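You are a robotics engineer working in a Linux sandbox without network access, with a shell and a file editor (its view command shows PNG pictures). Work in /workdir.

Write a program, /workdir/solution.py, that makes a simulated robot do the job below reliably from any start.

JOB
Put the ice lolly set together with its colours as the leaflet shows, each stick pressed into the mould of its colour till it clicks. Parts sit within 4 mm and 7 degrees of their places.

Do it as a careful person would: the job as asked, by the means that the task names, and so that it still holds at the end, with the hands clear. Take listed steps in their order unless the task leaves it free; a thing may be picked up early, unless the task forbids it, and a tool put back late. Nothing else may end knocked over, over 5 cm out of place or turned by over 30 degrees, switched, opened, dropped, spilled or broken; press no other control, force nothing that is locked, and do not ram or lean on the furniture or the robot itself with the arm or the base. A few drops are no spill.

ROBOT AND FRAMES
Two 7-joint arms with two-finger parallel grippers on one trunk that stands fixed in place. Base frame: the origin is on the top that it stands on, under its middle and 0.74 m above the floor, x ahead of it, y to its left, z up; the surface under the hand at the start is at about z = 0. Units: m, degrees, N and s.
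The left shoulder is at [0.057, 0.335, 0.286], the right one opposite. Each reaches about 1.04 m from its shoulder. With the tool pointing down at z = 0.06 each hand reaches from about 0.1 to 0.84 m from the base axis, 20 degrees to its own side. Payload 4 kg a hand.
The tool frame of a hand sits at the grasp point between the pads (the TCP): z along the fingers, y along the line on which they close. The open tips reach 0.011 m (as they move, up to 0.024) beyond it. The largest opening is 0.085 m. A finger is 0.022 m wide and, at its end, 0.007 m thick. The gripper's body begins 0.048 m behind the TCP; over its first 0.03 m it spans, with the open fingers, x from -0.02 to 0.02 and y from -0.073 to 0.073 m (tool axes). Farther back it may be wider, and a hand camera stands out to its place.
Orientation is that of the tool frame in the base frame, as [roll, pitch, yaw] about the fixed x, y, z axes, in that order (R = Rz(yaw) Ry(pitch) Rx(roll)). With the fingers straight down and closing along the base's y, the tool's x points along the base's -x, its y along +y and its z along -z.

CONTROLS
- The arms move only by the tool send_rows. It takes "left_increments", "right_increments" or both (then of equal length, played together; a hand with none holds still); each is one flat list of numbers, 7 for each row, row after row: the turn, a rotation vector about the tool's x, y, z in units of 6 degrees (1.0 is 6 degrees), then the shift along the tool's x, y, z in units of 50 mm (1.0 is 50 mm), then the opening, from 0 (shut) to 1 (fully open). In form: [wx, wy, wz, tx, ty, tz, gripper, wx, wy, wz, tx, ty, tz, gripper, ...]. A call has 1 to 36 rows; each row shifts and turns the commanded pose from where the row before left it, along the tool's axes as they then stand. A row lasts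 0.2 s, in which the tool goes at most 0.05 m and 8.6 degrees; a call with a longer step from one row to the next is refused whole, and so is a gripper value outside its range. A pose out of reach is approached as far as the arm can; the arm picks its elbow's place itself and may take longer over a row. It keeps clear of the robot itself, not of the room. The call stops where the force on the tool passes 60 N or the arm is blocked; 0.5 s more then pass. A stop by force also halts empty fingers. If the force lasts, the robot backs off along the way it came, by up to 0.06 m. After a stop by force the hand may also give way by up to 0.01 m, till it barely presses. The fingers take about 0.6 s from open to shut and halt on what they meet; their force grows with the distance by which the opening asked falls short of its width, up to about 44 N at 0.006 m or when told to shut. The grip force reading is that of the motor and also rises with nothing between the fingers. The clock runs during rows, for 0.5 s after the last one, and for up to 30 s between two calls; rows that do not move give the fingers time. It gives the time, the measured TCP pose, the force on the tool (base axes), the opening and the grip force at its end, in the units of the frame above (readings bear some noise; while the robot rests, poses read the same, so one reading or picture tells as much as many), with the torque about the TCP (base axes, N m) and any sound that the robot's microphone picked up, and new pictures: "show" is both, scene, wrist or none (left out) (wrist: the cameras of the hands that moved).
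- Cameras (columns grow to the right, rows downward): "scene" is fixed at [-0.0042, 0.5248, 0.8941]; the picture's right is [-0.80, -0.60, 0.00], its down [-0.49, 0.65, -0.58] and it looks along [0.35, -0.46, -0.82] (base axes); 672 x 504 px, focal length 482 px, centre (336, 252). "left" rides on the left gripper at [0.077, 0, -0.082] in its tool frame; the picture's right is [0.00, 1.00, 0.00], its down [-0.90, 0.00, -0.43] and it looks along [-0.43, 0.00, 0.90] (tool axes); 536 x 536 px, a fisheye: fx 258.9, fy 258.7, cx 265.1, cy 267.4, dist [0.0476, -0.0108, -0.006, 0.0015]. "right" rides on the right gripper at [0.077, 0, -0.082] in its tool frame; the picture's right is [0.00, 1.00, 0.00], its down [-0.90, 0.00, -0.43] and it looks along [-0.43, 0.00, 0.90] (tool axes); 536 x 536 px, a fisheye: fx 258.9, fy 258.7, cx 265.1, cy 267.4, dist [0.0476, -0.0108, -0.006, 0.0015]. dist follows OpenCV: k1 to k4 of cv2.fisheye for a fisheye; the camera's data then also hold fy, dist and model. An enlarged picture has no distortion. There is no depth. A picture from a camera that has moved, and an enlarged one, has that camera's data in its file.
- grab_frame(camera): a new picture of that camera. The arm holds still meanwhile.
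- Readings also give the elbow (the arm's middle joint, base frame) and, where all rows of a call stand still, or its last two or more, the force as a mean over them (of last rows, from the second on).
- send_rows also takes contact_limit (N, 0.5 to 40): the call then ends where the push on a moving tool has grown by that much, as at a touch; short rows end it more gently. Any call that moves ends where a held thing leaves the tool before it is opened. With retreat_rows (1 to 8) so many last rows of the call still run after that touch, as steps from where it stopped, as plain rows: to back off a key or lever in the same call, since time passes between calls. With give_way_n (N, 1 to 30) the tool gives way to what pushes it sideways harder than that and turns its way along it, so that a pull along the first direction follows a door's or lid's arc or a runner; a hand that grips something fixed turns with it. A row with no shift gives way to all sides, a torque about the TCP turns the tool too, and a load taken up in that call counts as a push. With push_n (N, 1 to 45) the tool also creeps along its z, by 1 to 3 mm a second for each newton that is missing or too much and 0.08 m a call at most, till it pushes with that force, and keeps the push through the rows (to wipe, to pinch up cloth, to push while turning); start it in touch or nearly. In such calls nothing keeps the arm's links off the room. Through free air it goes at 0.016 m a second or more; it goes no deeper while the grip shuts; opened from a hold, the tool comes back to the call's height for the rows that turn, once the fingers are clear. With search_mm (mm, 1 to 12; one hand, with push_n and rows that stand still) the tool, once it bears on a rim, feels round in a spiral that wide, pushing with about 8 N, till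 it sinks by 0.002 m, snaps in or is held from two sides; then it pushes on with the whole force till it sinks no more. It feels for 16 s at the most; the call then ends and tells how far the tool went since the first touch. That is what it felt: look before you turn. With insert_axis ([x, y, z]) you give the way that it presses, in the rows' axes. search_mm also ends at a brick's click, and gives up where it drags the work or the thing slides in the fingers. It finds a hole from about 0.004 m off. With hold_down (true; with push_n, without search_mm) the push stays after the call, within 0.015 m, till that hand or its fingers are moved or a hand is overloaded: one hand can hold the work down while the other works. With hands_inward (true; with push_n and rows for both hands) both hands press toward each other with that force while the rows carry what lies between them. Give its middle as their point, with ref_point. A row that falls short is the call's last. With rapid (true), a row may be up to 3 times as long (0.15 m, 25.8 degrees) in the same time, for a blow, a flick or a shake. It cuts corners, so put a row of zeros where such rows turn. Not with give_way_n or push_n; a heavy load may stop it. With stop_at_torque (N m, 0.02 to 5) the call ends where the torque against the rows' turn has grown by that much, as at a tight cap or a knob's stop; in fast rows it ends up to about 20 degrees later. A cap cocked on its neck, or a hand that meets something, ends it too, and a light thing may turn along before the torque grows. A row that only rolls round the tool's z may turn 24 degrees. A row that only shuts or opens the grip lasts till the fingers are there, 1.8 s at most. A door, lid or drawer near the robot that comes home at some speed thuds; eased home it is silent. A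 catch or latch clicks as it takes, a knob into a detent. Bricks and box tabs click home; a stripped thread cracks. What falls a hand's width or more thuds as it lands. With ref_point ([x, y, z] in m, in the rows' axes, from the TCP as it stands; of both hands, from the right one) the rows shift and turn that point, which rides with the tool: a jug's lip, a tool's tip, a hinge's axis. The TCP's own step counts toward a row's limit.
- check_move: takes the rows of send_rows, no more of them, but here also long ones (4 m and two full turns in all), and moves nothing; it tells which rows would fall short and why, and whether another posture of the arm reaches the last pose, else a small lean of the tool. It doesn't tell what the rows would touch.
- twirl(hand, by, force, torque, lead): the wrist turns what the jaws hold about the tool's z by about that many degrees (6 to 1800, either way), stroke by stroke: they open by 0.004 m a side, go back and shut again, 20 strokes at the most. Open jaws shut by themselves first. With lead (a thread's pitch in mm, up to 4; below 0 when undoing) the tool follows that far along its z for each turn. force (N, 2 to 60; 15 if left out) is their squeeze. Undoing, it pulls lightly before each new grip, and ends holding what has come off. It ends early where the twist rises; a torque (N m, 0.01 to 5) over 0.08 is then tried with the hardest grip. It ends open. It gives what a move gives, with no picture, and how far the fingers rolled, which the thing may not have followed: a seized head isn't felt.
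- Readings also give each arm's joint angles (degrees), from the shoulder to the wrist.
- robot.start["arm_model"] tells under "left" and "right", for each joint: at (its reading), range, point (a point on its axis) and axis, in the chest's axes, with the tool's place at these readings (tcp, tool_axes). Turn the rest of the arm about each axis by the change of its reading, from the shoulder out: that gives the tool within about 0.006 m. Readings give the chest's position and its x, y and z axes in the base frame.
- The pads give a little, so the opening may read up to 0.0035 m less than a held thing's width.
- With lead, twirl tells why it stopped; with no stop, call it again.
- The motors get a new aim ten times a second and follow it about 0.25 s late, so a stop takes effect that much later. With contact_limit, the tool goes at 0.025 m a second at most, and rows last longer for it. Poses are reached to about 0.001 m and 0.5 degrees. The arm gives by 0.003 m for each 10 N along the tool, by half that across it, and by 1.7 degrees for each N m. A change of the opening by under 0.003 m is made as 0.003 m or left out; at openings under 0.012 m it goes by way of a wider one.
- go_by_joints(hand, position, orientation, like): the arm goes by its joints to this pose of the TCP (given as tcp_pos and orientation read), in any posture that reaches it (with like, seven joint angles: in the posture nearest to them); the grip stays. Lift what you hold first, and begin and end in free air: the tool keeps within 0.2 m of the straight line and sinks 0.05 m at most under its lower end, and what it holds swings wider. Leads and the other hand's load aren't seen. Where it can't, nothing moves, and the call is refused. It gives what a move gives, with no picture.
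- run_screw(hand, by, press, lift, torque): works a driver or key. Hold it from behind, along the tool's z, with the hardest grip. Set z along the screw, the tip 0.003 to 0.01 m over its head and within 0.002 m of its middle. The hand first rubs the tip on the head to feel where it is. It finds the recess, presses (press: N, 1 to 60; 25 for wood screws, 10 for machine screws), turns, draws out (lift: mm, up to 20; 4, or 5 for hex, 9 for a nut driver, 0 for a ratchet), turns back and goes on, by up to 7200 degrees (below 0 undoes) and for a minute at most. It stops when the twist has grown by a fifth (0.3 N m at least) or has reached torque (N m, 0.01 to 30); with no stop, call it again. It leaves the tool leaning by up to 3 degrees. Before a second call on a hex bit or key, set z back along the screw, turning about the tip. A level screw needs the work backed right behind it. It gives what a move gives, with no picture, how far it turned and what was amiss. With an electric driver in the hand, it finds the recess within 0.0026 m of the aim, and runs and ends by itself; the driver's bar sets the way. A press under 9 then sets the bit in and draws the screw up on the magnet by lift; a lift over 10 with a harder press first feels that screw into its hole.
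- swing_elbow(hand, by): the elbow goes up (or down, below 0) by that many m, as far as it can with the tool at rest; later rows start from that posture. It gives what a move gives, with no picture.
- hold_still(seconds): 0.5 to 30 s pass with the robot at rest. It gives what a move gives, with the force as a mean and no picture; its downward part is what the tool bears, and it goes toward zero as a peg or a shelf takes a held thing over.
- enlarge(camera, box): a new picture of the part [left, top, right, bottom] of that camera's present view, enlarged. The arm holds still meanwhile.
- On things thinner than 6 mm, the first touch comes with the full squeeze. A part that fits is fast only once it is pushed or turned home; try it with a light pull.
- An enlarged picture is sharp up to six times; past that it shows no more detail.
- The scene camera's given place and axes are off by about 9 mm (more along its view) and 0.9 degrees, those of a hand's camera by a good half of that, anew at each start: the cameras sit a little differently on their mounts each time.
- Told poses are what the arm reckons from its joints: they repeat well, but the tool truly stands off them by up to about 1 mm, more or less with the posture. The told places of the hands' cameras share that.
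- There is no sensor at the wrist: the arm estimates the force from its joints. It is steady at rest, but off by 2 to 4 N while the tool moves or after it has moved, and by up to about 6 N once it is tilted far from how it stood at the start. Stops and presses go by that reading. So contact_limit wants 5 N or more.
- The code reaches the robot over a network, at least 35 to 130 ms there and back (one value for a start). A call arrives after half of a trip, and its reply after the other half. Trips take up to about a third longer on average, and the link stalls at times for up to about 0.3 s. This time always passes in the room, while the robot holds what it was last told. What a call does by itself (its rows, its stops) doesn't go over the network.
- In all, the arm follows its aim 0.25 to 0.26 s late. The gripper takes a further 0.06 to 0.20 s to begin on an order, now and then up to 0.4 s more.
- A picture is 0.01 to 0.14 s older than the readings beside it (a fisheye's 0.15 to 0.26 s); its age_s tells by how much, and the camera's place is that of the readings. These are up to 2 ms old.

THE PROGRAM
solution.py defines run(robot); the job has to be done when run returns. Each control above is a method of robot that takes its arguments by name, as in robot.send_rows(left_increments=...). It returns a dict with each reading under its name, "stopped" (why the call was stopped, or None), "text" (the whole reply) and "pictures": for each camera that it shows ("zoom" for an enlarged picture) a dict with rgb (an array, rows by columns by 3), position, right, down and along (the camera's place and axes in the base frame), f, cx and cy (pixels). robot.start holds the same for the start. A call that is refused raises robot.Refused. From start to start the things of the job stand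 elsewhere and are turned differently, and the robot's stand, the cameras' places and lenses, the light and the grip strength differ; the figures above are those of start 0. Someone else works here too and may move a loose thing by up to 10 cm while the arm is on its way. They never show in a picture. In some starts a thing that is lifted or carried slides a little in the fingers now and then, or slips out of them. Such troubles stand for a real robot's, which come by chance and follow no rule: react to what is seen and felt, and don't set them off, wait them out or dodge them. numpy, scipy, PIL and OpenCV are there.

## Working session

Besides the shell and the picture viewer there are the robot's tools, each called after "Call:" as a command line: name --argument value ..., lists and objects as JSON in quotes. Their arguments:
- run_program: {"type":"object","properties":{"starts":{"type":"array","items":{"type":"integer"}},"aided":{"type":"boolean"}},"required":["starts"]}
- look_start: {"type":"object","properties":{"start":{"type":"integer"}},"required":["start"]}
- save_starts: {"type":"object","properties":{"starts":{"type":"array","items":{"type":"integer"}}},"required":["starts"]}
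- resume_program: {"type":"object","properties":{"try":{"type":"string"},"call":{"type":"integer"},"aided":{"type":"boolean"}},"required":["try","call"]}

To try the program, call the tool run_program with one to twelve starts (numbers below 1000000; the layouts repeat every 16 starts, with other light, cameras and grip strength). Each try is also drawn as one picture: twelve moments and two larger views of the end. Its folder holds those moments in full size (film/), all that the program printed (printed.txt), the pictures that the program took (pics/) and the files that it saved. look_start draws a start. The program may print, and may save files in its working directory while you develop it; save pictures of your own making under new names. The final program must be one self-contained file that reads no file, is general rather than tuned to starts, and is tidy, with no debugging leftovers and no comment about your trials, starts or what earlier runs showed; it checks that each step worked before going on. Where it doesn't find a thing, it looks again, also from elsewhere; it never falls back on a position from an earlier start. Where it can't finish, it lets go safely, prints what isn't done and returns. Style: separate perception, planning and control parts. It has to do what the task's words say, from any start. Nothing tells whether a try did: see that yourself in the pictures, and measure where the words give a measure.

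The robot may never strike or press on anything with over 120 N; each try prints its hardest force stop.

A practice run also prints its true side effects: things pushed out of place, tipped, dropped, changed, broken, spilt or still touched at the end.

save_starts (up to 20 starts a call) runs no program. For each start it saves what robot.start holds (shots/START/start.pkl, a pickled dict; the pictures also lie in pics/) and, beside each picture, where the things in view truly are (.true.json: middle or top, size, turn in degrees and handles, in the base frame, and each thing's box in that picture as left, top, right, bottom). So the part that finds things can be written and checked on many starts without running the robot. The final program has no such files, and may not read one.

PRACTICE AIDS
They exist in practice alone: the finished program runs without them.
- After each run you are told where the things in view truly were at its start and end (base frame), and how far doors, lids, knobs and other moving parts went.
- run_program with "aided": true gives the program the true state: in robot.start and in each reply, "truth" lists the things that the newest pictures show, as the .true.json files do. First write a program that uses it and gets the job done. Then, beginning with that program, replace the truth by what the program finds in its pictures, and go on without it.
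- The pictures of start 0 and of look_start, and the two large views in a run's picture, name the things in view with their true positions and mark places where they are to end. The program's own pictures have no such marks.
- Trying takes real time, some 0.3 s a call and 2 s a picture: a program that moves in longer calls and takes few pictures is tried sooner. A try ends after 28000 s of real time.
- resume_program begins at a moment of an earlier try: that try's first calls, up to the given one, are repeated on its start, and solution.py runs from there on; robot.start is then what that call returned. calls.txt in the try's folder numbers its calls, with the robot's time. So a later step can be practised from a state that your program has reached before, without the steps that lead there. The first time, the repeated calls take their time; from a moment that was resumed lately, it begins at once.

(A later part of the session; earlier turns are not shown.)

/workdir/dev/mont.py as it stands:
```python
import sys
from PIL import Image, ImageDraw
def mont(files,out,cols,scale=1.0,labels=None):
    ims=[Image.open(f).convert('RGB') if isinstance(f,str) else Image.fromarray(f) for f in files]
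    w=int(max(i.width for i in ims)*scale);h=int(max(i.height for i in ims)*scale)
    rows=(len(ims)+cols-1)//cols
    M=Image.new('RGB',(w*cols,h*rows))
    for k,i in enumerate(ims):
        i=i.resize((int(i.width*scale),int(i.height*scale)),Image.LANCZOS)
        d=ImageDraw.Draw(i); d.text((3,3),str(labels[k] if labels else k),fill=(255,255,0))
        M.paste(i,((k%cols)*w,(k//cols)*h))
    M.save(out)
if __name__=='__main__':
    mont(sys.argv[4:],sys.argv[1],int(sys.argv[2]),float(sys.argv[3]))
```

View /workdir/view/scenes.png

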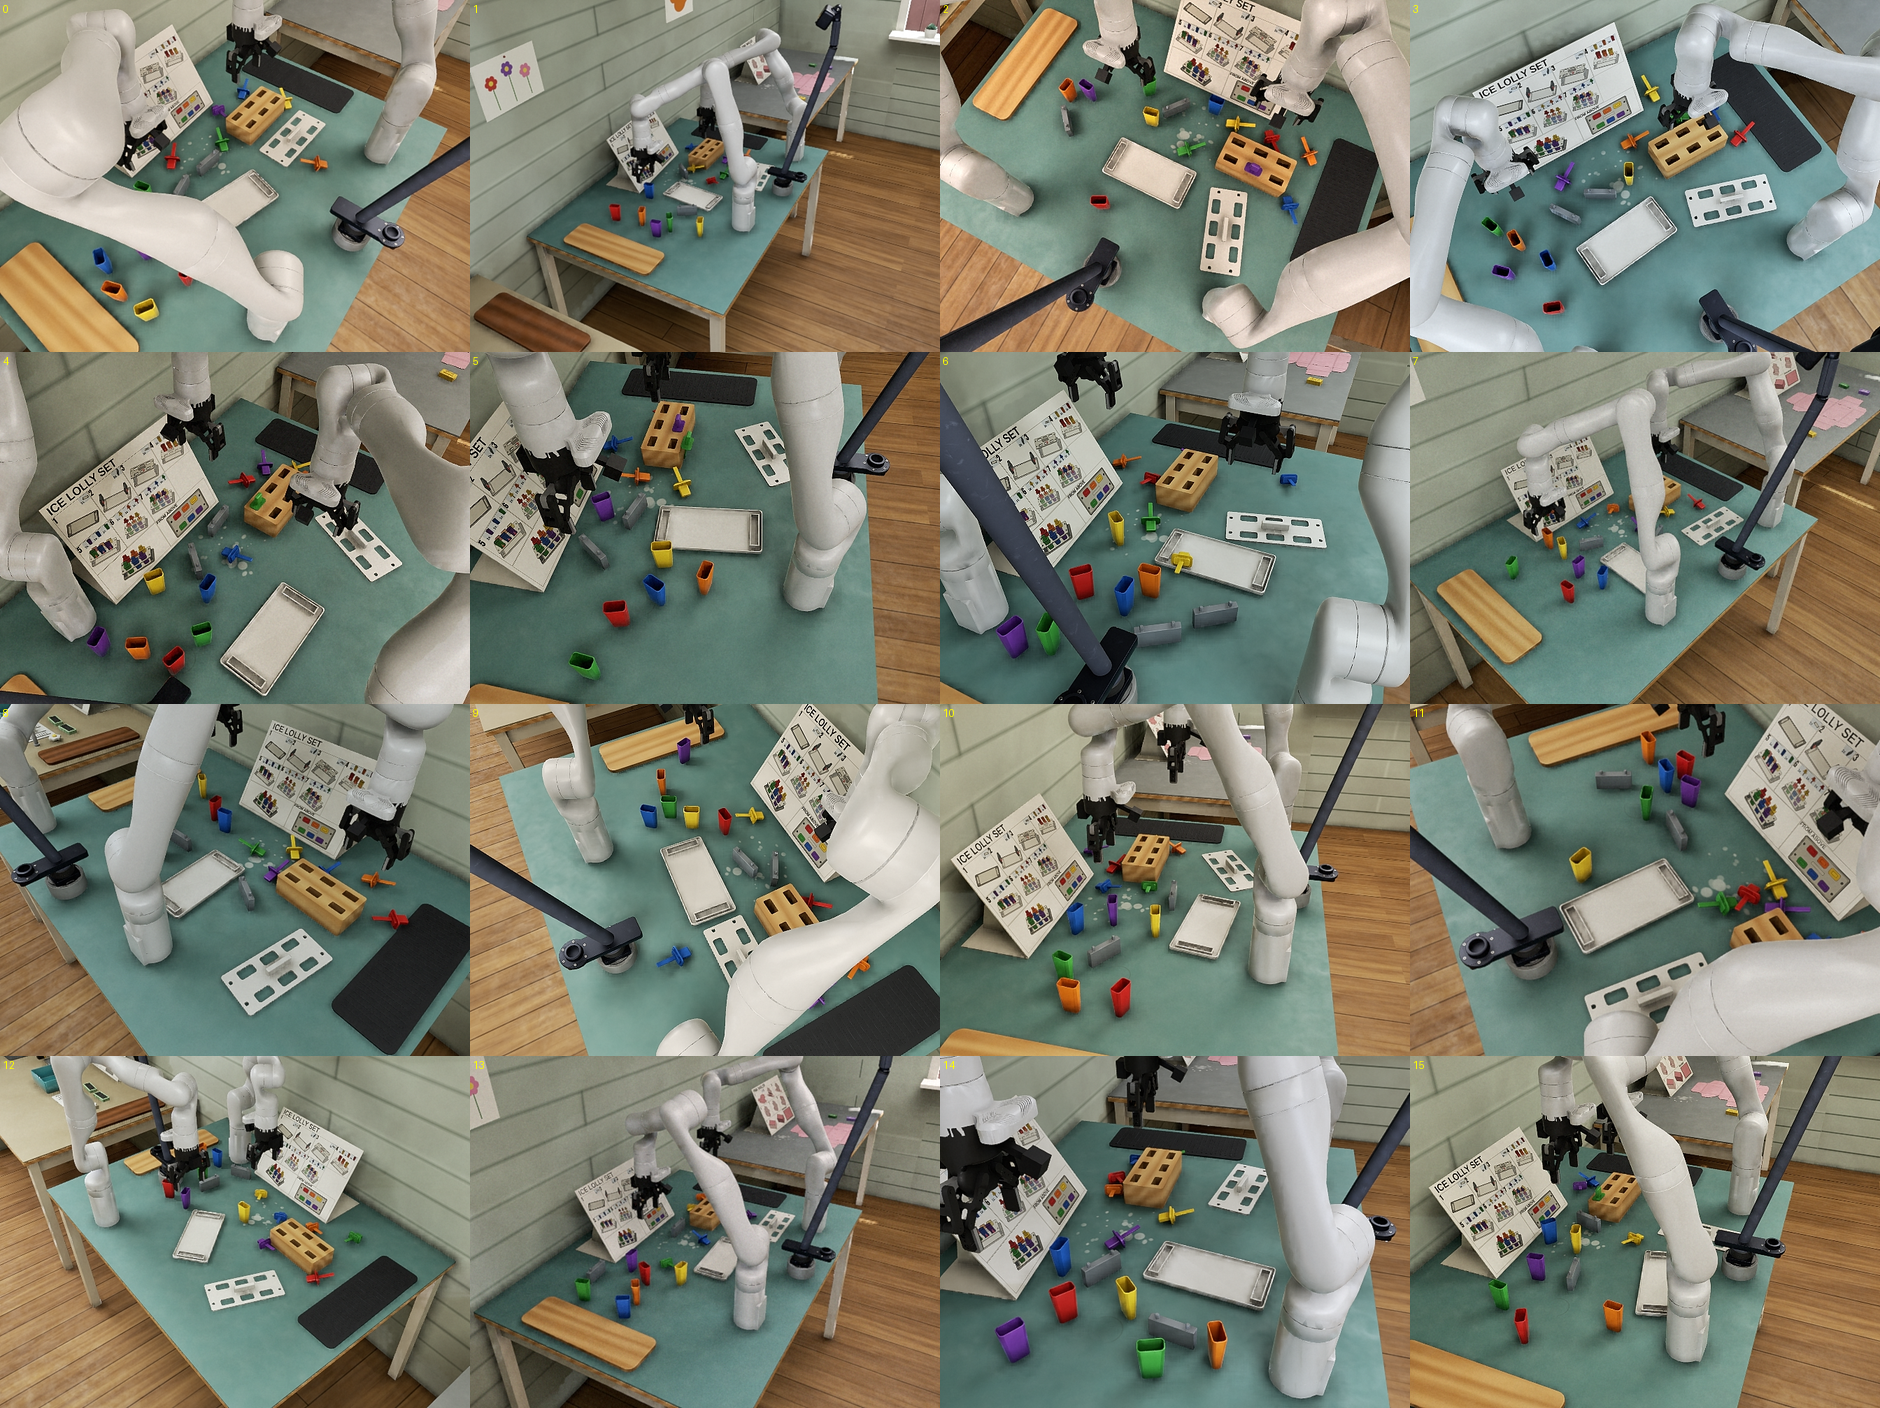

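View /workdir/view/rights.png

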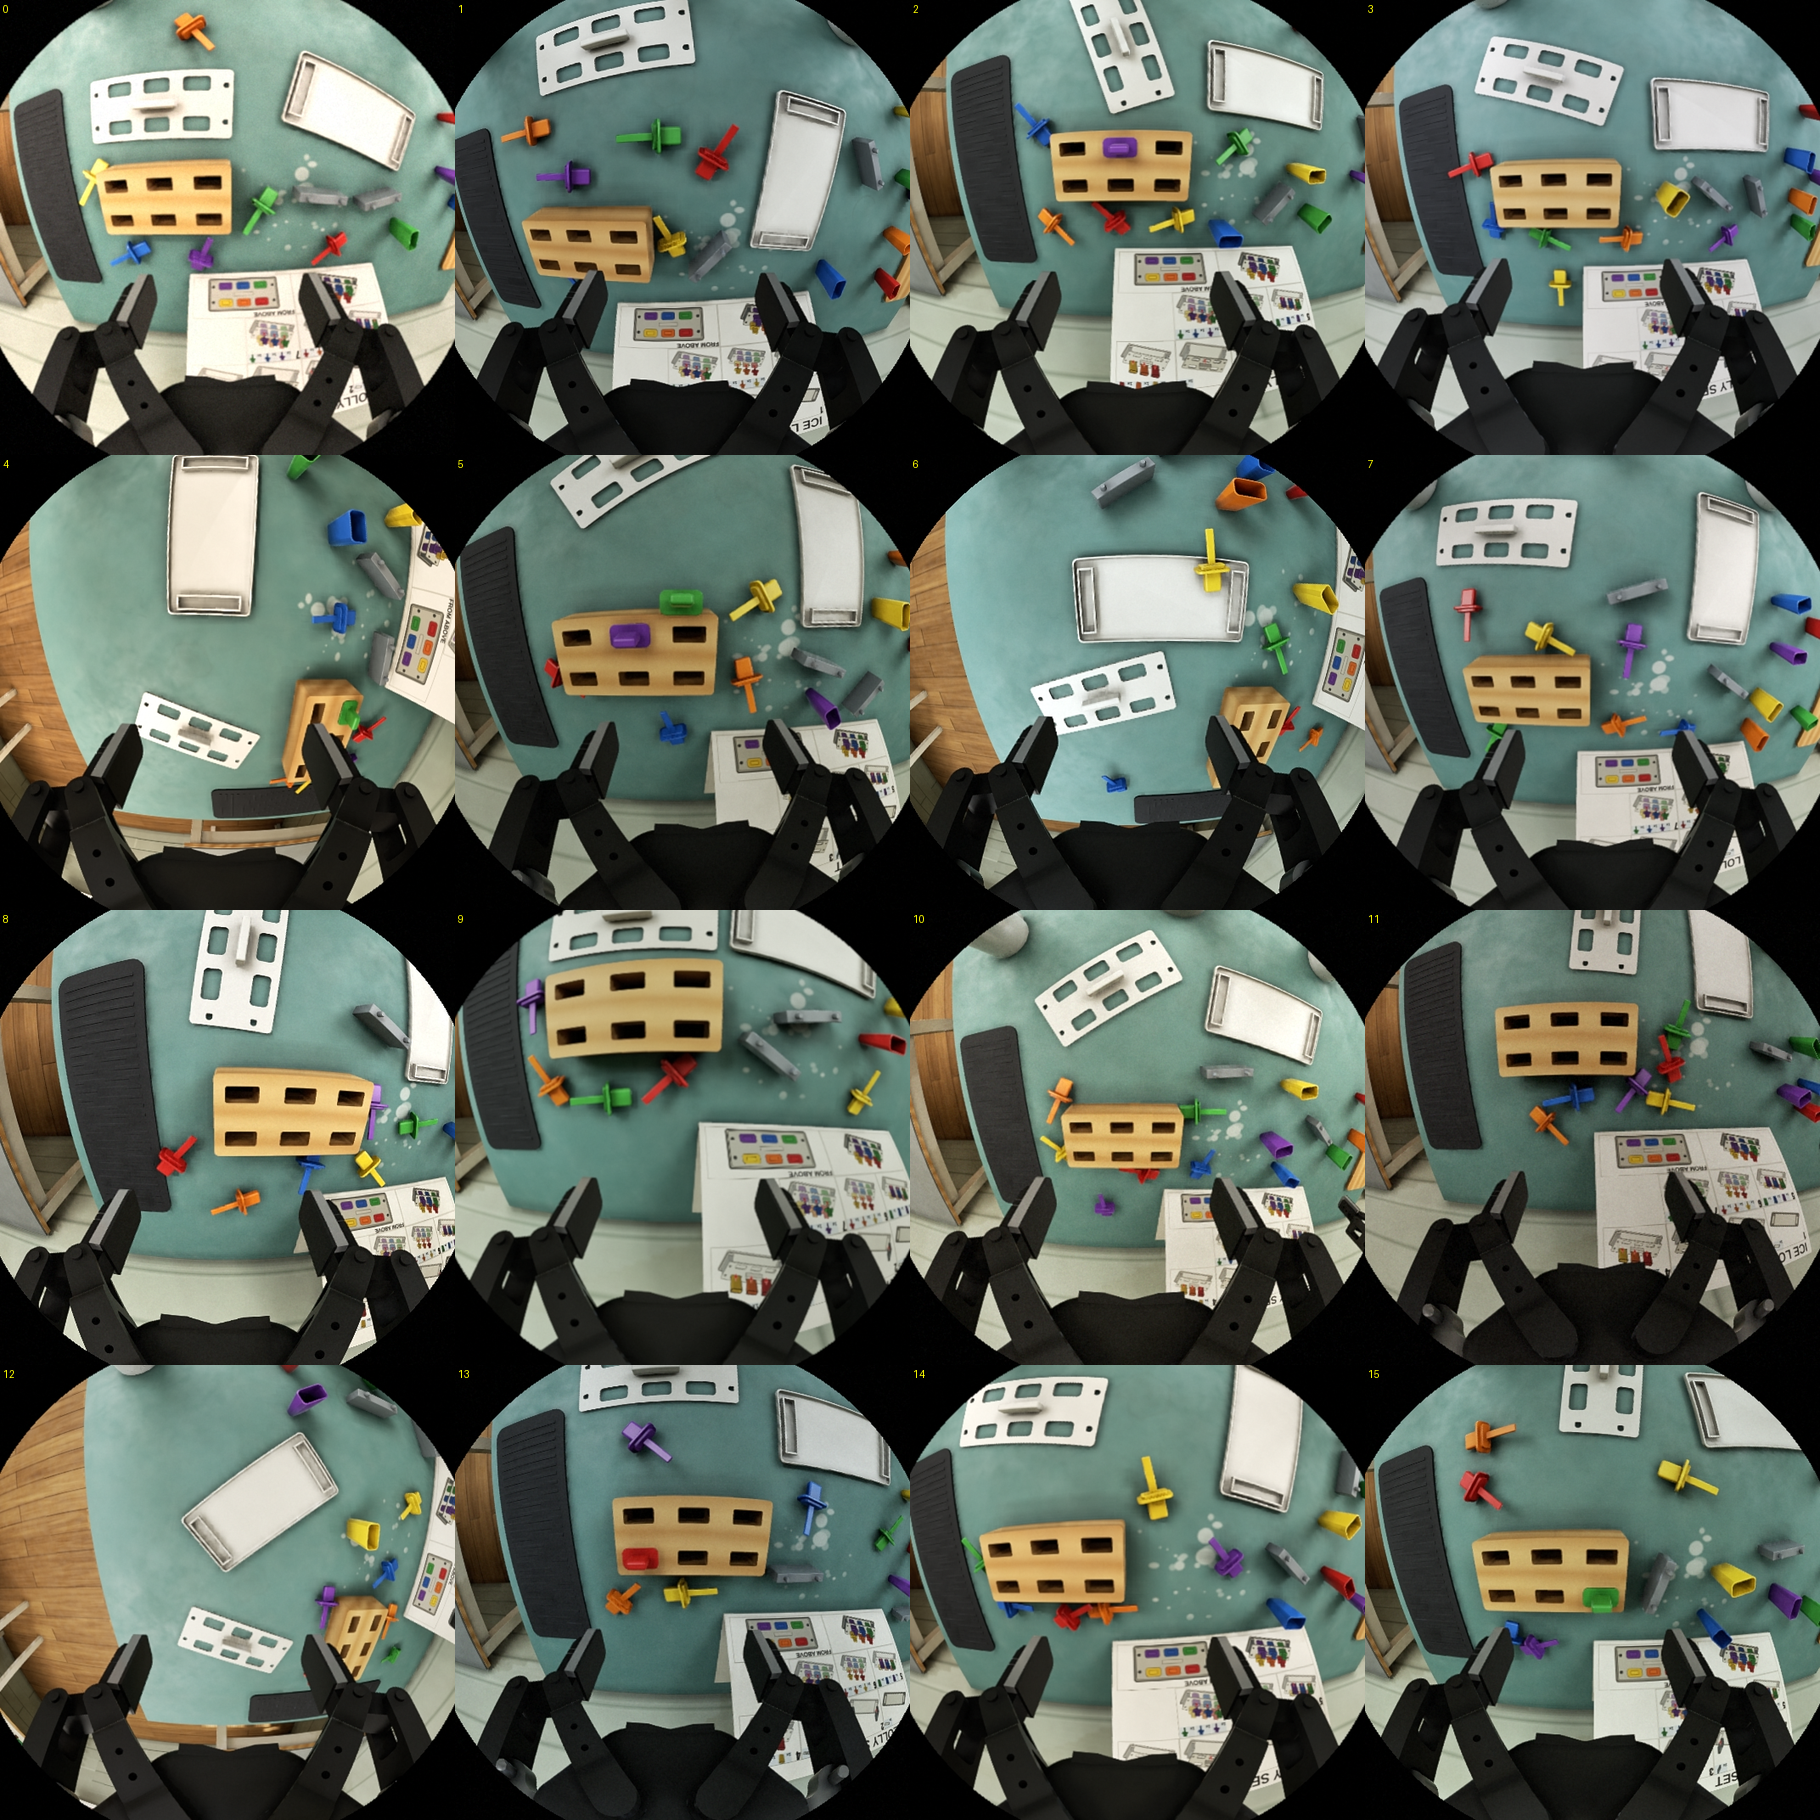

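```bash
cd /workdir; cat > solution.py <<'E'
import numpy as np, time
from PIL import Image
from scipy.spatial.transform import Rotation as Rot
def run(robot):
    t=time.time()
    for i,(cam,box) in enumerate([('scene',[60,10,400,265]),('scene',[90,60,220,160]),('scene',[180,20,330,130]),('scene',[110,130,260,240]),('scene',[220,80,370,200])]):
        r=robot.enlarge(camera=cam,box=box)
        p=r['pictures']['zoom']
        print({k:(v if k!='rgb' else v.shape) for k,v in p.items()},r['text'])
    for cam,box in [('right',[380,60,536,216]),('right',[120,20,320,170]),('right',[120,150,320,350])]:
        r=robot.enlarge(camera=cam,box=box)
        p=r['pictures']['zoom']
        print({k:(v if k!='rgb' else v.shape) for k,v in p.items()},r['text'])
    r=robot.grab_frame(camera='left'); print(r.keys(), r['text'])
    print(robot.start.keys(), robot.start.get('truth'))
    print(dir(robot))
E
```

```text
(no output)
```

Call:
run_program --starts '[3]' --aided true

```text
start 3: the program ran to its end; ended at 1 s after 9 calls; force stops 0; side effects: none; picture: runs/003_start3/film.png
truly, at the start (base frame, m): lolly stand base middle [0.319, 0.091, 0.008], turned -85.0 degrees; stand end middle [0.468, 0.206, 0.028], turned 122.0 degrees; stand end middle [0.47, 0.092, 0.028], turned 148.0 degrees; mould rack middle [0.266, -0.225, 0.014], turned 72.0 degrees; red lolly mould middle [0.249, 0.349, 0.04], turned -112.0 degrees; orange lolly mould middle [0.461, 0.354, 0.04], turned 180.0 degrees; yellow lolly mould middle [0.473, -0.006, 0.04], turned -30.0 degrees; green lolly mould middle [0.528, 0.394, 0.04], turned 22.0 degrees; blue lolly mould middle [0.367, 0.305, 0.04], turned -3.0 degrees; purple lolly mould middle [0.399, 0.42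, 0.04], turned 45.0 degrees; red lolly stick middle [0.418, -0.374, 0.018], turned -166.0 degrees; orange lolly stick middle [0.57, -0.085, 0.018], turned 174.0 degrees; yellow lolly stick middle [0.701, -0.214, 0.018], turned -90.0 degrees; green lolly stick middle [0.571, -0.227, 0.018], turned -20.0 degrees; blue lolly stick middle [0.531, -0.34, 0.018], turned 78.0 degrees; purple lolly stick middle [0.573, 0.151, 0.018], turned -151.0 degrees
truly, at the end (base frame, m): lolly stand base middle [0.319, 0.091, 0.008], turned -85.0 degrees; stand end middle [0.468, 0.206, 0.028], turned 122.0 degrees; stand end middle [0.47, 0.092, 0.028], turned 148.0 degrees; mould rack middle [0.266, -0.225, 0.014], turned 72.0 degrees; red lolly mould middle [0.249, 0.349, 0.04], turned -112.0 degrees; orange lolly mould middle [0.461, 0.354, 0.04], turned 180.0 degrees; yellow lolly mould middle [0.473, -0.006, 0.04], turned -30.0 degrees; green lolly mould middle [0.528, 0.394, 0.04], turned 22.0 degrees; blue lolly mould middle [0.367, 0.305, 0.04], turned -3.0 degrees; purple lolly mould middle [0.399, 0.42, 0.04], turned 45.0 degrees; red lolly stick middle [0.418, -0.374, 0.018], turned -166.0 degrees; orange lolly stick middle [0.57, -0.085, 0.018], turned 174.0 degrees; yellow lolly stick middle [0.701, -0.214, 0.018], turned -90.0 degrees; green lolly stick middle [0.571, -0.227, 0.018], turned -20.0 degrees; blue lolly stick middle [0.531, -0.34, 0.018], turned 78.0 degrees; purple lolly stick middle [0.573, 0.151, 0.018], turned -151.0 degrees
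d end', 'centre': [0.47, 0.092, 0.028], 'size': [0.016, 0.09, 0.056], 'yaw': 148.0, 'tilt': 0, 'foot_top_z': [0.0, 0.056]}, {'name': 'mould rack', 'centre': [0.266, -0.225, 0.014], 'size': [0.246, 0.112, 0.027], 'yaw': 72.0, 'tilt': 0, 'foot_top_z': [0.0, 0.027]}, {'name': 'red lolly mould', 'centre': [0.249, 0.349, 0.04], 'size': [0.046, 0.026, 0.08], 'yaw': -112.0, 'tilt': 0, 'foot_top_z': [0.0, 0.08]}, {'name': 'orange lolly mould', 'centre': [0.461, 0.354, 0.04], 'size': [0.046, 0.026, 0.08], 'yaw': 180.0, 'tilt': 0, 'foot_top_z': [0.0, 0.08]}, {'name': 'yellow lolly mould', 'centre': [0.473, -0.006, 0.04], 'size': [0.046, 0.026, 0.08], 'yaw': -30.0, 'tilt': 0, 'foot_top_z': [0.0, 0.08]}, {'name': 'green lolly mould', 'centre': [0.528, 0.394, 0.04], 'size': [0.046, 0.026, 0.08], 'yaw': 22.0, 'tilt': 0, 'foot_top_z': [0.0, 0.08]}, {'name': 'blue lolly mould', 'centre': [0.367, 0.305, 0.04], 'size': [0.046, 0.026, 0.08], 'yaw': -3.0, 'tilt': 0, 'foot_top_z': [0.0, 0.08]}, {'name': 'purple lolly mould', 'centre': [0.399, 0.42, 0.04], 'size': [0.046, 0.026, 0.08], 'yaw': 45.0, 'tilt': 0, 'foot_top_z': [0.0, 0.08]}, {'name': 'red lolly stick', 'centre': [0.418, -0.374, 0.018], 'size': [0.05, 0.03, 0.092], 'yaw': -166.0, 'tilt': 106, 'foot_top_z': [-0.009, 0.045]}, {'name': 'orange lolly stick', 'centre': [0.57, -0.085, 0.018], 'size': [0.05, 0.03, 0.092], 'yaw': 174.0, 'tilt': 106, 'foot_top_z': [-0.009, 0.045]}, {'name': 'yellow lolly stick', 'centre': [0.701, -0.214, 0.018], 'size': [0.05, 0.03, 0.092], 'yaw': -90.0, 'tilt': 106, 'foot_top_z': [-0.009, 0.045]}, {'name': 'green lolly stick', 'centre': [0.571, -0.227, 0.018], 'size': [0.05, 0.03, 0.092], 'yaw': -20.0, 'tilt': 106, 'foot_top_z': [-0.009, 0.045]}, {'name': 'blue lolly stick', 'centre': [0.531, -0.34, 0.018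], 'size': [0.05, 0.03, 0.092], 'yaw': 78.0, 'tilt': 106, 'foot_top_z': [-0.009, 0.045]}, {'name': 'purple lolly stick', 'centre': [0.573, 0.151, 0.018], 'size': [0.05, 0.03, 0.092], 'yaw': -151.0, 'tilt': 106, 'foot_top_z': [-0.009, 0.045]}]
['Refused', '__class__', '__delattr__', '__dict__', '__dir__', '__doc__', '__eq__', '__firstlineno__', '__format__', '__ge__', '__getattr__', '__getattribute__', '__getstate__', '__gt__', '__hash__', '__init__', '__init_subclass__', '__le__', '__lt__', '__module__', '__ne__', '__new__', '__reduce__', '__reduce_ex__', '__repr__', '__setattr__', '__sizeof__', '__static_attributes__', '__str__', '__subclasshook__', '__weakref__', '_answer', '_n', 'start']
```

```bash
cd /workdir; ls runs/003_start3 runs/003_start3/pics; head -c 1500 runs/003_start3/printed.txt; cat runs/003_start3/calls.txt; python3 dev/mont.py view/a.png 2 1.0 runs/003_start3/pics/00[2345]_zoom.png
```

```text
runs/003_start3:
calls.txt
film
film.png
pics
printed.txt
solution.py

runs/003_start3/pics:
000_left.json
000_left.png
000_right.json
000_right.png
000_scene.json
000_scene.png
001_zoom.json
001_zoom.png
002_zoom.json
002_zoom.png
003_zoom.json
003_zoom.png
004_zoom.json
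004_zoom.png
005_zoom.json
005_zoom.png
006_zoom.json
006_zoom.png
007_zoom.json
007_zoom.png
008_zoom.json
008_zoom.png
009_left.json
009_left.png
{'position': array([-7.0000e-04,  2.2950e-01,  1.3661e+00]), 'right': array([-0.5129, -0.8585,  0.    ]), 'down': array([-0.7977,  0.4766, -0.3695]), 'along': array([ 0.3172, -0.1895, -0.9292]), 'f': 1368.4, 'cx': 545.5, 'cy': 478.3, 'age_s': 0.09, 'rgb': (504, 672, 3)} 1.98 times; it has an f, cx and cy of its own
{'position': array([-7.0000e-04,  2.2950e-01,  1.3661e+00]), 'right': array([-0.5129, -0.8585,  0.    ]), 'down': array([-0.7977,  0.4766, -0.3695]), 'along': array([ 0.3172, -0.1895, -0.9292]), 'f': 3489.5, 'cx': 1248.2, 'cy': 967.7, 'age_s': 0.094, 'rgb': (504, 672, 3)} 5.04 times; it has an f, cx and cy of its own
{'position': array([-7.0000e-04,  2.2950e-01,  1.3661e+00]), 'right': array([-0.5129, -0.8585,  0.    ]), 'down': array([-0.7977,  0.4766, -0.3695]), 'along': array([ 0.3172, -0.1895, -0.9292]), 'f': 3101.8, 'cx': 698.9, 'cy': 1045.0, 'age_s': 0.097, 'rgb': (504, 672, 3)} 4.48 times; it has an f, cx and cy of its own
{'position': array([-7.0000e-04,  2.2950e-01,  1.3661e+00]), 'right': array([-0.5129, -0.8585,  0.    ]), 'down': array([-0.7977,  0.4766, -0.3695]), 'along': array([ 0.3172, -0.1895, -0.9292]), 'f': 3101.8, 'cx': 1012.5, 'cy': 552.2, 'age_s': 0.077, 'rgb': (504, 672, 3)} 4.48 times; it has an f, cx and cy of its own
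{'position': array([-7.0000e-04,  2.2950e-01,  1.3661e+00]), 'right': array([-0.5129, -0.8585,  0.    ]), 'down': array([-0.7977,  0.4766, -0.3695]), 'along': array([ 0.3172, -0.1895, -0.9292]), 'f': 2907.9, 'cx': 508.2, 'cy':1 0.1 s enlarge
2 0.1 s enlarge
3 0.2 s enlarge
4 0.3 s enlarge
5 0.4 s enlarge
6 0.4 s enlarge
7 0.5 s enlarge
8 0.6 s enlarge
9 0.6 s grab_frame
```

View /workdir/view/a.png

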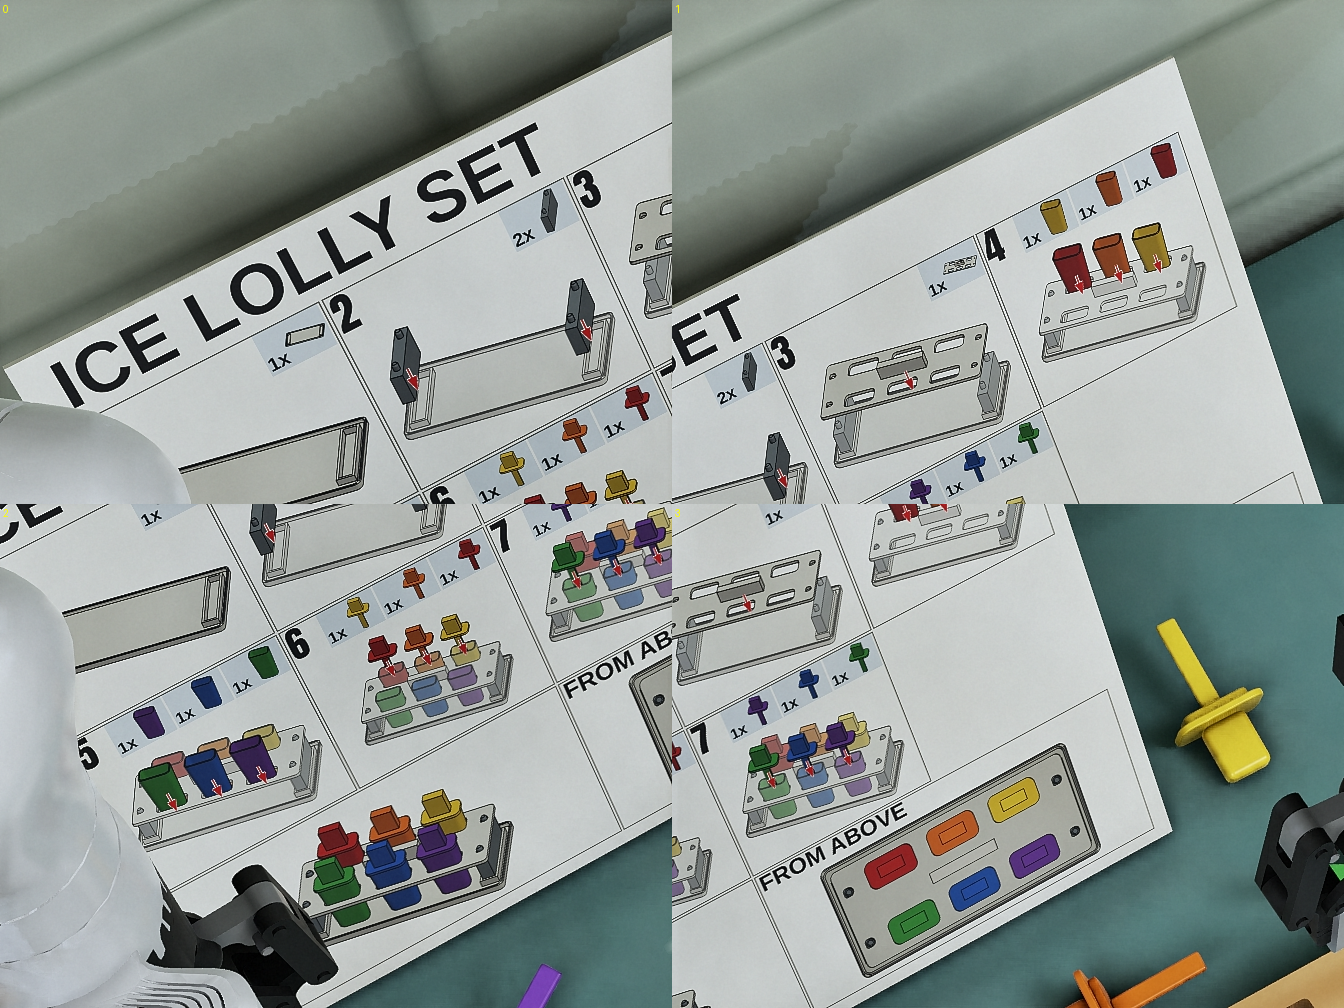

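```bash
cd /workdir; python3 dev/mont.py view/a.png 3 1.0 runs/003_start3/pics/00[678]_zoom.png; cat runs/003_start3/pics/006_zoom.json
```

```text
{"position": [0.3572, -0.151, 0.3959], "right": [0.0046, 1.0, 0.0007], "down": [0.9035, -0.0044, 0.4286], "along": [0.4286, -0.0014, -0.9035], "f": 277.6, "cx": -59.5, "cy": 595.1, "age_s": 0.237}
```

View /workdir/view/a.png

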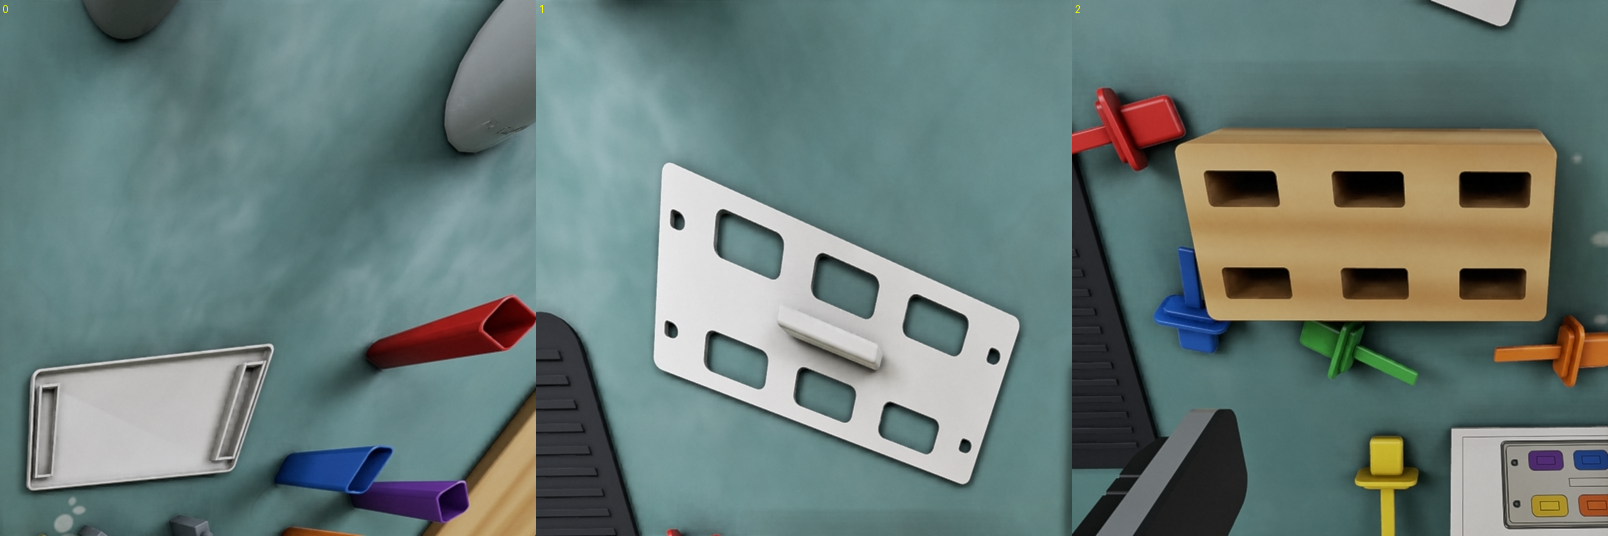

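```bash
cd /workdir; cat > dev/explib.py <<'E'
import numpy as np, time, pickle, math
from scipy.spatial.transform import Rotation as Rot
CAM_T=np.array([0.077,0,-0.082]); 
def pose(r,h):
    T=np.eye(4); T[:3,:3]=Rot.from_euler('xyz',r[h+'_orientation'],degrees=True).as_matrix(); T[:3,3]=r[h+'_tcp_pos']; return T
def down(p,yaw=0,pitch=0,roll=0):
    T=np.eye(4); T[:3,:3]=(Rot.from_euler('z',yaw,degrees=True)*Rot.from_euler('y',pitch,degrees=True)*Rot.from_euler('x',roll,degrees=True)).as_matrix()@np.diag([-1.,1,-1]); T[:3,3]=p; return T
def rows(T0,T1,g,step=0.045,turn=8.0,nmin=1):
    rv=Rot.from_matrix(T0[:3,:3].T@T1[:3,:3]).as_rotvec(); d=T1[:3,3]-T0[:3,3]
    n=max(nmin,int(math.ceil(max(np.linalg.norm(d)/step,np.degrees(np.linalg.norm(rv))/turn))))
    out=[];R=T0[:3,:3]
    for i in range(n):
        out.append(list(np.degrees(rv/n)/6)+list(R.T@d/n/0.05)+[g])
        R=R@Rot.from_rotvec(rv/n).as_matrix()
    return out
class B:
    def __init__(s,robot):
        s.r=robot; s.last=dict(robot.start); s.g={'left':1.0,'right':1.0}; s.shots=[]
    def T(s,h): return pose(s.last,h)
    def send(s,h,rw,**k):
        for i in range(0,len(rw),36):
            r=s.r.send_rows(**{h+'_increments':[float(x) for q in rw[i:i+36] for x in q]},**k)
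            s.last.update(r)
            if r['stopped']: print('STOP',r['stopped']); break
        return r
    def move(s,h,T,g=None,step=0.045,turn=8.0,nmin=1,**k):
        if g is not None: s.g[h]=g
        r=s.send(h,rows(s.T(h),T,s.g[h],step,turn,nmin),**k)
        E=np.linalg.inv(T)@s.T(h)
        print(h,'t',r['time_s'],'err mm',np.round((s.T(h)[:3,3]-T[:3,3])*1000,1),'deg',np.round(np.degrees(Rot.from_matrix(E[:3,:3]).as_rotvec()),2),'F',r[h+'_contact_force'],'w',r[h+'_gripper_width'])
        return r
    def grip(s,h,g):
        s.g[h]=g; return s.send(h,[[0]*6+[g]])
    def shot(s,h,tag,box=None):
        r=s.r.grab_frame(camera=h) if box is None else s.r.enlarge(camera=h,box=box)
        p=r['pictures'][h if box is None else 'zoom']
        s.shots.append(dict(tag=tag,hand=h,pic=p,T=s.T(h),truth=r.get('truth'),w=s.last[h+'_gripper_width']))
        return p
    def save(s,n): pickle.dump(s.shots,open(n,'wb'))
def viewpose(target,dist,yaw,elev_tilt):
    "camera axis passes through target; elev_tilt: angle of the camera axis from the vertical"
    T=down([0,0,0],yaw,-(elev_tilt-25.5))
    al=T[:3,:3]@np.array([-0.4305,0,0.9026])
    T[:3,3]=np.array(target)-al*dist-T[:3,:3]@CAM_T
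    return T
E
cat dev/explib.py > solution.py; cat >> solution.py <<'E'
def run(robot):
    b=B(robot)
    tr={t['name']:t for t in robot.start['truth']}
    h='right'
    r=b.move(h,down([0.35,-0.25,0.25],0)); print(r['text']); print(r.keys())
    r=b.move(h,down([0.35,-0.25,0.25],0))
    r=b.move(h,down([0.30,-0.2,0.22],60,10))
    r=b.move(h,down([0.30,-0.2,0.22],60,10))
    r=robot.check_move(right_increments=[float(x) for q in rows(b.T(h),down([0.05,0.22,0.06],90),1,1,100) for x in q]); print(r)
    r=robot.check_move(right_increments=[float(x) for q in rows(b.T(h),down([1.05,0.22,0.06],90),1,.2,100) for x in q]); print(r)
    b.move('left',down([0.45,0.45,0.3],0))
    c=np.array(tr['mould rack']['centre'])
    for yaw,tl,d in [(18,0,0.27),(108,0,0.27),(108,30,0.27),(18,25,0.27),(-72,0,0.27),(-72,25,0.25)]:
        b.move(h,viewpose(c,d,yaw,tl)); b.shot(h,'rack'); b.shot(h,'rack',[138,138,398,398])
    c=np.array(tr['lolly stand base']['centre'])
    for yaw,tl,d in [(0,0,0.27),(0,30,0.27),(90,0,0.27),(90,30,0.27),(-60,20,0.27)]:
        b.move(h,viewpose(c,d,yaw,tl)); b.shot(h,'base'); b.shot(h,'base',[128,128,408,408])
    for yaw,tl,d in [(0,0,0.18),(90,25,0.2)]:
        b.move(h,viewpose(c+[0,-0.11,0],d,yaw,tl)); b.shot(h,'socket',[178,178,358,358])
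    b.move(h,down([0.35,-0.1,0.25],0))
    c=np.array(tr['green lolly stick']['centre'])
    for yaw,tl,d in [(41,0,0.2),(41,40,0.22),(-49,35,0.22),(0,30,0.22),(90,20,0.22)]:
        b.move(h,viewpose(c,d,yaw,tl)); b.shot(h,'stick',[198,198,338,338])
    b.move(h,down([0.35,-0.2,0.25],0))
    c=np.array(tr['purple lolly stick']['centre'])+[0,0,0.03]
    for yaw,tl,d in [(0,0,0.2),(0,60,0.22),(-90,50,0.22)]:
        b.move(h,viewpose(c,d,yaw,tl)); b.shot(h,'upstick',[198,198,338,338])
    b.move(h,down([0.35,-0.3,0.3],0))
    h='left'
    c=np.array([0.34,0.33,0.03])
    b.move(h,down([0.33,0.33,0.3],0))
    for yaw,tl,d in [(-48,0,0.22),(-48,50,0.25),(42,40,0.25),(0,30,0.25)]:
        b.move(h,viewpose(c,d,yaw,tl)); b.shot(h,'end',[188,188,348,348])
    b.move(h,down([0.38,0.2,0.3],0))
    c=np.array(tr['yellow lolly mould']['centre'])
    for yaw,tl,d in [(9,0,0.24),(9,55,0.26),(-81,50,0.26),(-30,35,0.25)]:
        b.move(h,viewpose(c,d,yaw,tl)); b.shot(h,'mould',[198,198,338,338])
    b.save('shots_geo.pkl')
E
```

```text
(no output)
```

Call:
run_program --starts '[2]' --aided true

```text
start 2: the program ran to its end; ended at 101 s after 81 calls; force stops 0; side effects: none; picture: runs/004_start2/film.png
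truly, at the start (base frame, m): lolly stand base middle [0.311, 0.02, 0.008], turned -90.0 degrees; stand end middle [0.339, 0.327, 0.028], turned 132.0 degrees; stand end middle [0.537, 0.043, 0.028], turned 52.0 degrees; mould rack middle [0.254, -0.257, 0.014], turned 18.0 degrees; red lolly mould middle [0.156, 0.092, 0.04], turned 117.0 degrees; orange lolly mould middle [0.424, 0.367, 0.04], turned -5.0 degrees; yellow lolly mould middle [0.462, 0.091, 0.04], turned 99.0 degrees; green lolly mould middle [0.556, 0.15, 0.04], turned 142.0 degrees; blue lolly mould middle [0.59, -0.068, 0.04], turned -89.0 degrees; purple lolly mould middle [0.453, 0.313, 0.04], turned 81.0 degrees; red lolly stick middle [0.571, -0.278, 0.018], turned 130.0 degrees; orange lolly stick middle [0.593, -0.385, 0.018], turned -41.0 degrees; yellow lolly stick middle [0.58, -0.163, 0.018], turned -166.0 degrees; green lolly stick middle [0.437, -0.06, 0.018], turned -139.0 degrees; blue lolly stick middle [0.394, -0.407, 0.018], turned 124.0 degrees; purple lolly stick middle [0.441, -0.255, 0.052], turned -90.0 degrees
truly, at the end (base frame, m): lolly stand base middle [0.311, 0.02, 0.008], turned -90.0 degrees; stand end middle [0.339, 0.327, 0.028], turned 132.0 degrees; stand end middle [0.537, 0.043, 0.028], turned 52.0 degrees; mould rack middle [0.254, -0.257, 0.014], turned 18.0 degrees; red lolly mould middle [0.156, 0.092, 0.04], turned 117.0 degrees; orange lolly mould middle [0.424, 0.367, 0.04], turned -5.0 degrees; yellow lolly mould middle [0.462, 0.091, 0.04], turned 99.0 degrees; green lolly mould middle [0.556, 0.15, 0.04], turned 142.0 degrees; blue lolly mould middle [0.59, -0.068, 0.04], turned -89.0 degrees; purple lolly mould middle [0.453, 0.313, 0.04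], turned 81.0 degrees; red lolly stick middle [0.571, -0.278, 0.018], turned 130.0 degrees; orange lolly stick middle [0.593, -0.385, 0.018], turned -41.0 degrees; yellow lolly stick middle [0.58, -0.163, 0.018], turned -166.0 degrees; green lolly stick middle [0.437, -0.06, 0.018], turned -139.0 degrees; blue lolly stick middle [0.394, -0.407, 0.018], turned 124.0 degrees; purple lolly stick middle [0.441, -0.255, 0.052], turned -90.0 degrees
deg [-0.  -0.3  0.1] F [0.8, -0.3, 1.1] w 0.0851
right t 26.7 err mm [-0.   0.3 -0. ] deg [-0.08  0.3  -0.45] F [-0.6, -0.3, 2.3] w 0.0851
right t 28.4 err mm [ 0.4 -0.5  0.3] deg [ 0.02 -0.2   0.3 ] F [1.2, -0.9, -0.4] w 0.0851
right t 31.7 err mm [-0.8  0.2  0.7] deg [-0.36  0.3  -0.09] F [-2.2, -1.6, 0.5] w 0.0851
right t 33.4 err mm [ 0.6  0.5 -0.8] deg [ 0.28 -0.3  -0.2 ] F [0.6, 1.3, 2.4] w 0.0851
right t 38.1 err mm [ 0.1 -0.  -0.2] deg [-0.03  0.    0.3 ] F [0.8, -0.3, 0.2] w 0.0851
right t 40.6 err mm [-0.  -0.3  0.2] deg [-0.21  0.1  -0.18] F [-0.6, 1.0, 0.7] w 0.0851
right t 43.8 err mm [ 0.7  0.3 -0.1] deg [-0.1  0.2 -0.1] F [0.1, 0.3, 0.6] w 0.0851
right t 46.9 err mm [-0.6  0.1  0.7] deg [ 0.3 -0.2  0.2] F [-0.4, 0.4, 1.3] w 0.0851
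right t 49.1 err mm [-0.9  0.6 -0.4] deg [-0.31  0.2  -0.18] F [-0.6, -0.3, 3.1] w 0.0851
right t 51.1 err mm [-0.1 -0.7  0.7] deg [ 0.3 -0.2  0. ] F [0.6, 0.0, 1.9] w 0.0851
right t 54.2 err mm [-0.   1.2 -0.3] deg [-0.27  0.   -0.39] F [-0.5, -2.5, -0.6] w 0.0851
right t 56.4 err mm [ 0.5 -0.3 -0.1] deg [-0.09 -0.    0.1 ] F [-2.8, -0.3, 1.0] w 0.0851
right t 59.6 err mm [-0.1  0.1  0.1] deg [-0.5  0.  -0. ] F [-2.0, 0.2, 0.8] w 0.0851
right t 62.8 err mm [-0.3  0.3  0.1] deg [ 0.2 -0.6  0.2] F [0.9, 0.1, -1.1] w 0.0851
right t 65.0 err mm [ 0.2  0.7 -0.7] deg [ 0.03  0.4  -0.27] F [-0.5, 0.8, 1.3] w 0.0851
right t 68.1 err mm [10.5  0.1  0.1] deg [ 0.   5.8 -0. ] F [1.3, -1.4, 0.6] w 0.0851
right t 71.3 err mm [-0.5 -0.1  0.3] deg [-0.06 -0.    0.09] F [-0.3, -1.5, -0.2] w 0.0851
right t 74.6 err mm [-0.5 -0.7 -0.5] deg [-0.2 -0.3 -0.1] F [-0.5, -0.4, 0.7] w 0.0851
left t 76.2 err mm [-0.2  0.2 -0.3] deg [-0.2  0.  -0. ] F [0.6, 2.4, -0.1] w 0.0851
left t 79.0 err mm [0.4 0.  1.1] deg [-0.01 -0.3  -0.18] F [0.3, 1.0, -1.5] w 0.0851
left t 81.9 err mm [ 0.3 -0.7  0.2] deg [0.34 0.1  0.09] F [0.3, 0.4, -0.2] w 0.0851
left t 83.8 err mm [ -7.2  96.2 -11.7] deg [26.44 -6.61 74.37] F [0.9, 0.9, -0.3] w 0.0851
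left t 85.8 err mm [0.1 0.3 0.1] deg [-0.22  0.   -0.3 ] F [-0.7, 2.2, -1.3] w 0.0851
left t 87.5 err mm [-0.6 -0.4  1. ] deg [ 0.1 -0.3  0.1] F [1.3, 1.6, 0.8] w 0.0851
left t 89.9 err mm [-0.8  0.2  0.1] deg [-0.   0.1 -0. ] F [0.8, -0.6, -0.3] w 0.0851
left t 93.0 err mm [-0.2 -0.9 -0.8] deg [ 0.   0.4 -0. ] F [0.7, 2.3, -0.8] w 0.0851
left t 98.2 err mm [-0.2 -1.3  1. ] deg [-0.16 -0.1   0.09] F [0.6, 0.6, 0.1] w 0.0851
left t 101.1 err mm [ 0.3  1.5 -0.6] deg [-0.17 -0.3   0.2 ] F [1.1, 1.4, -0.4] w 0.0851
```

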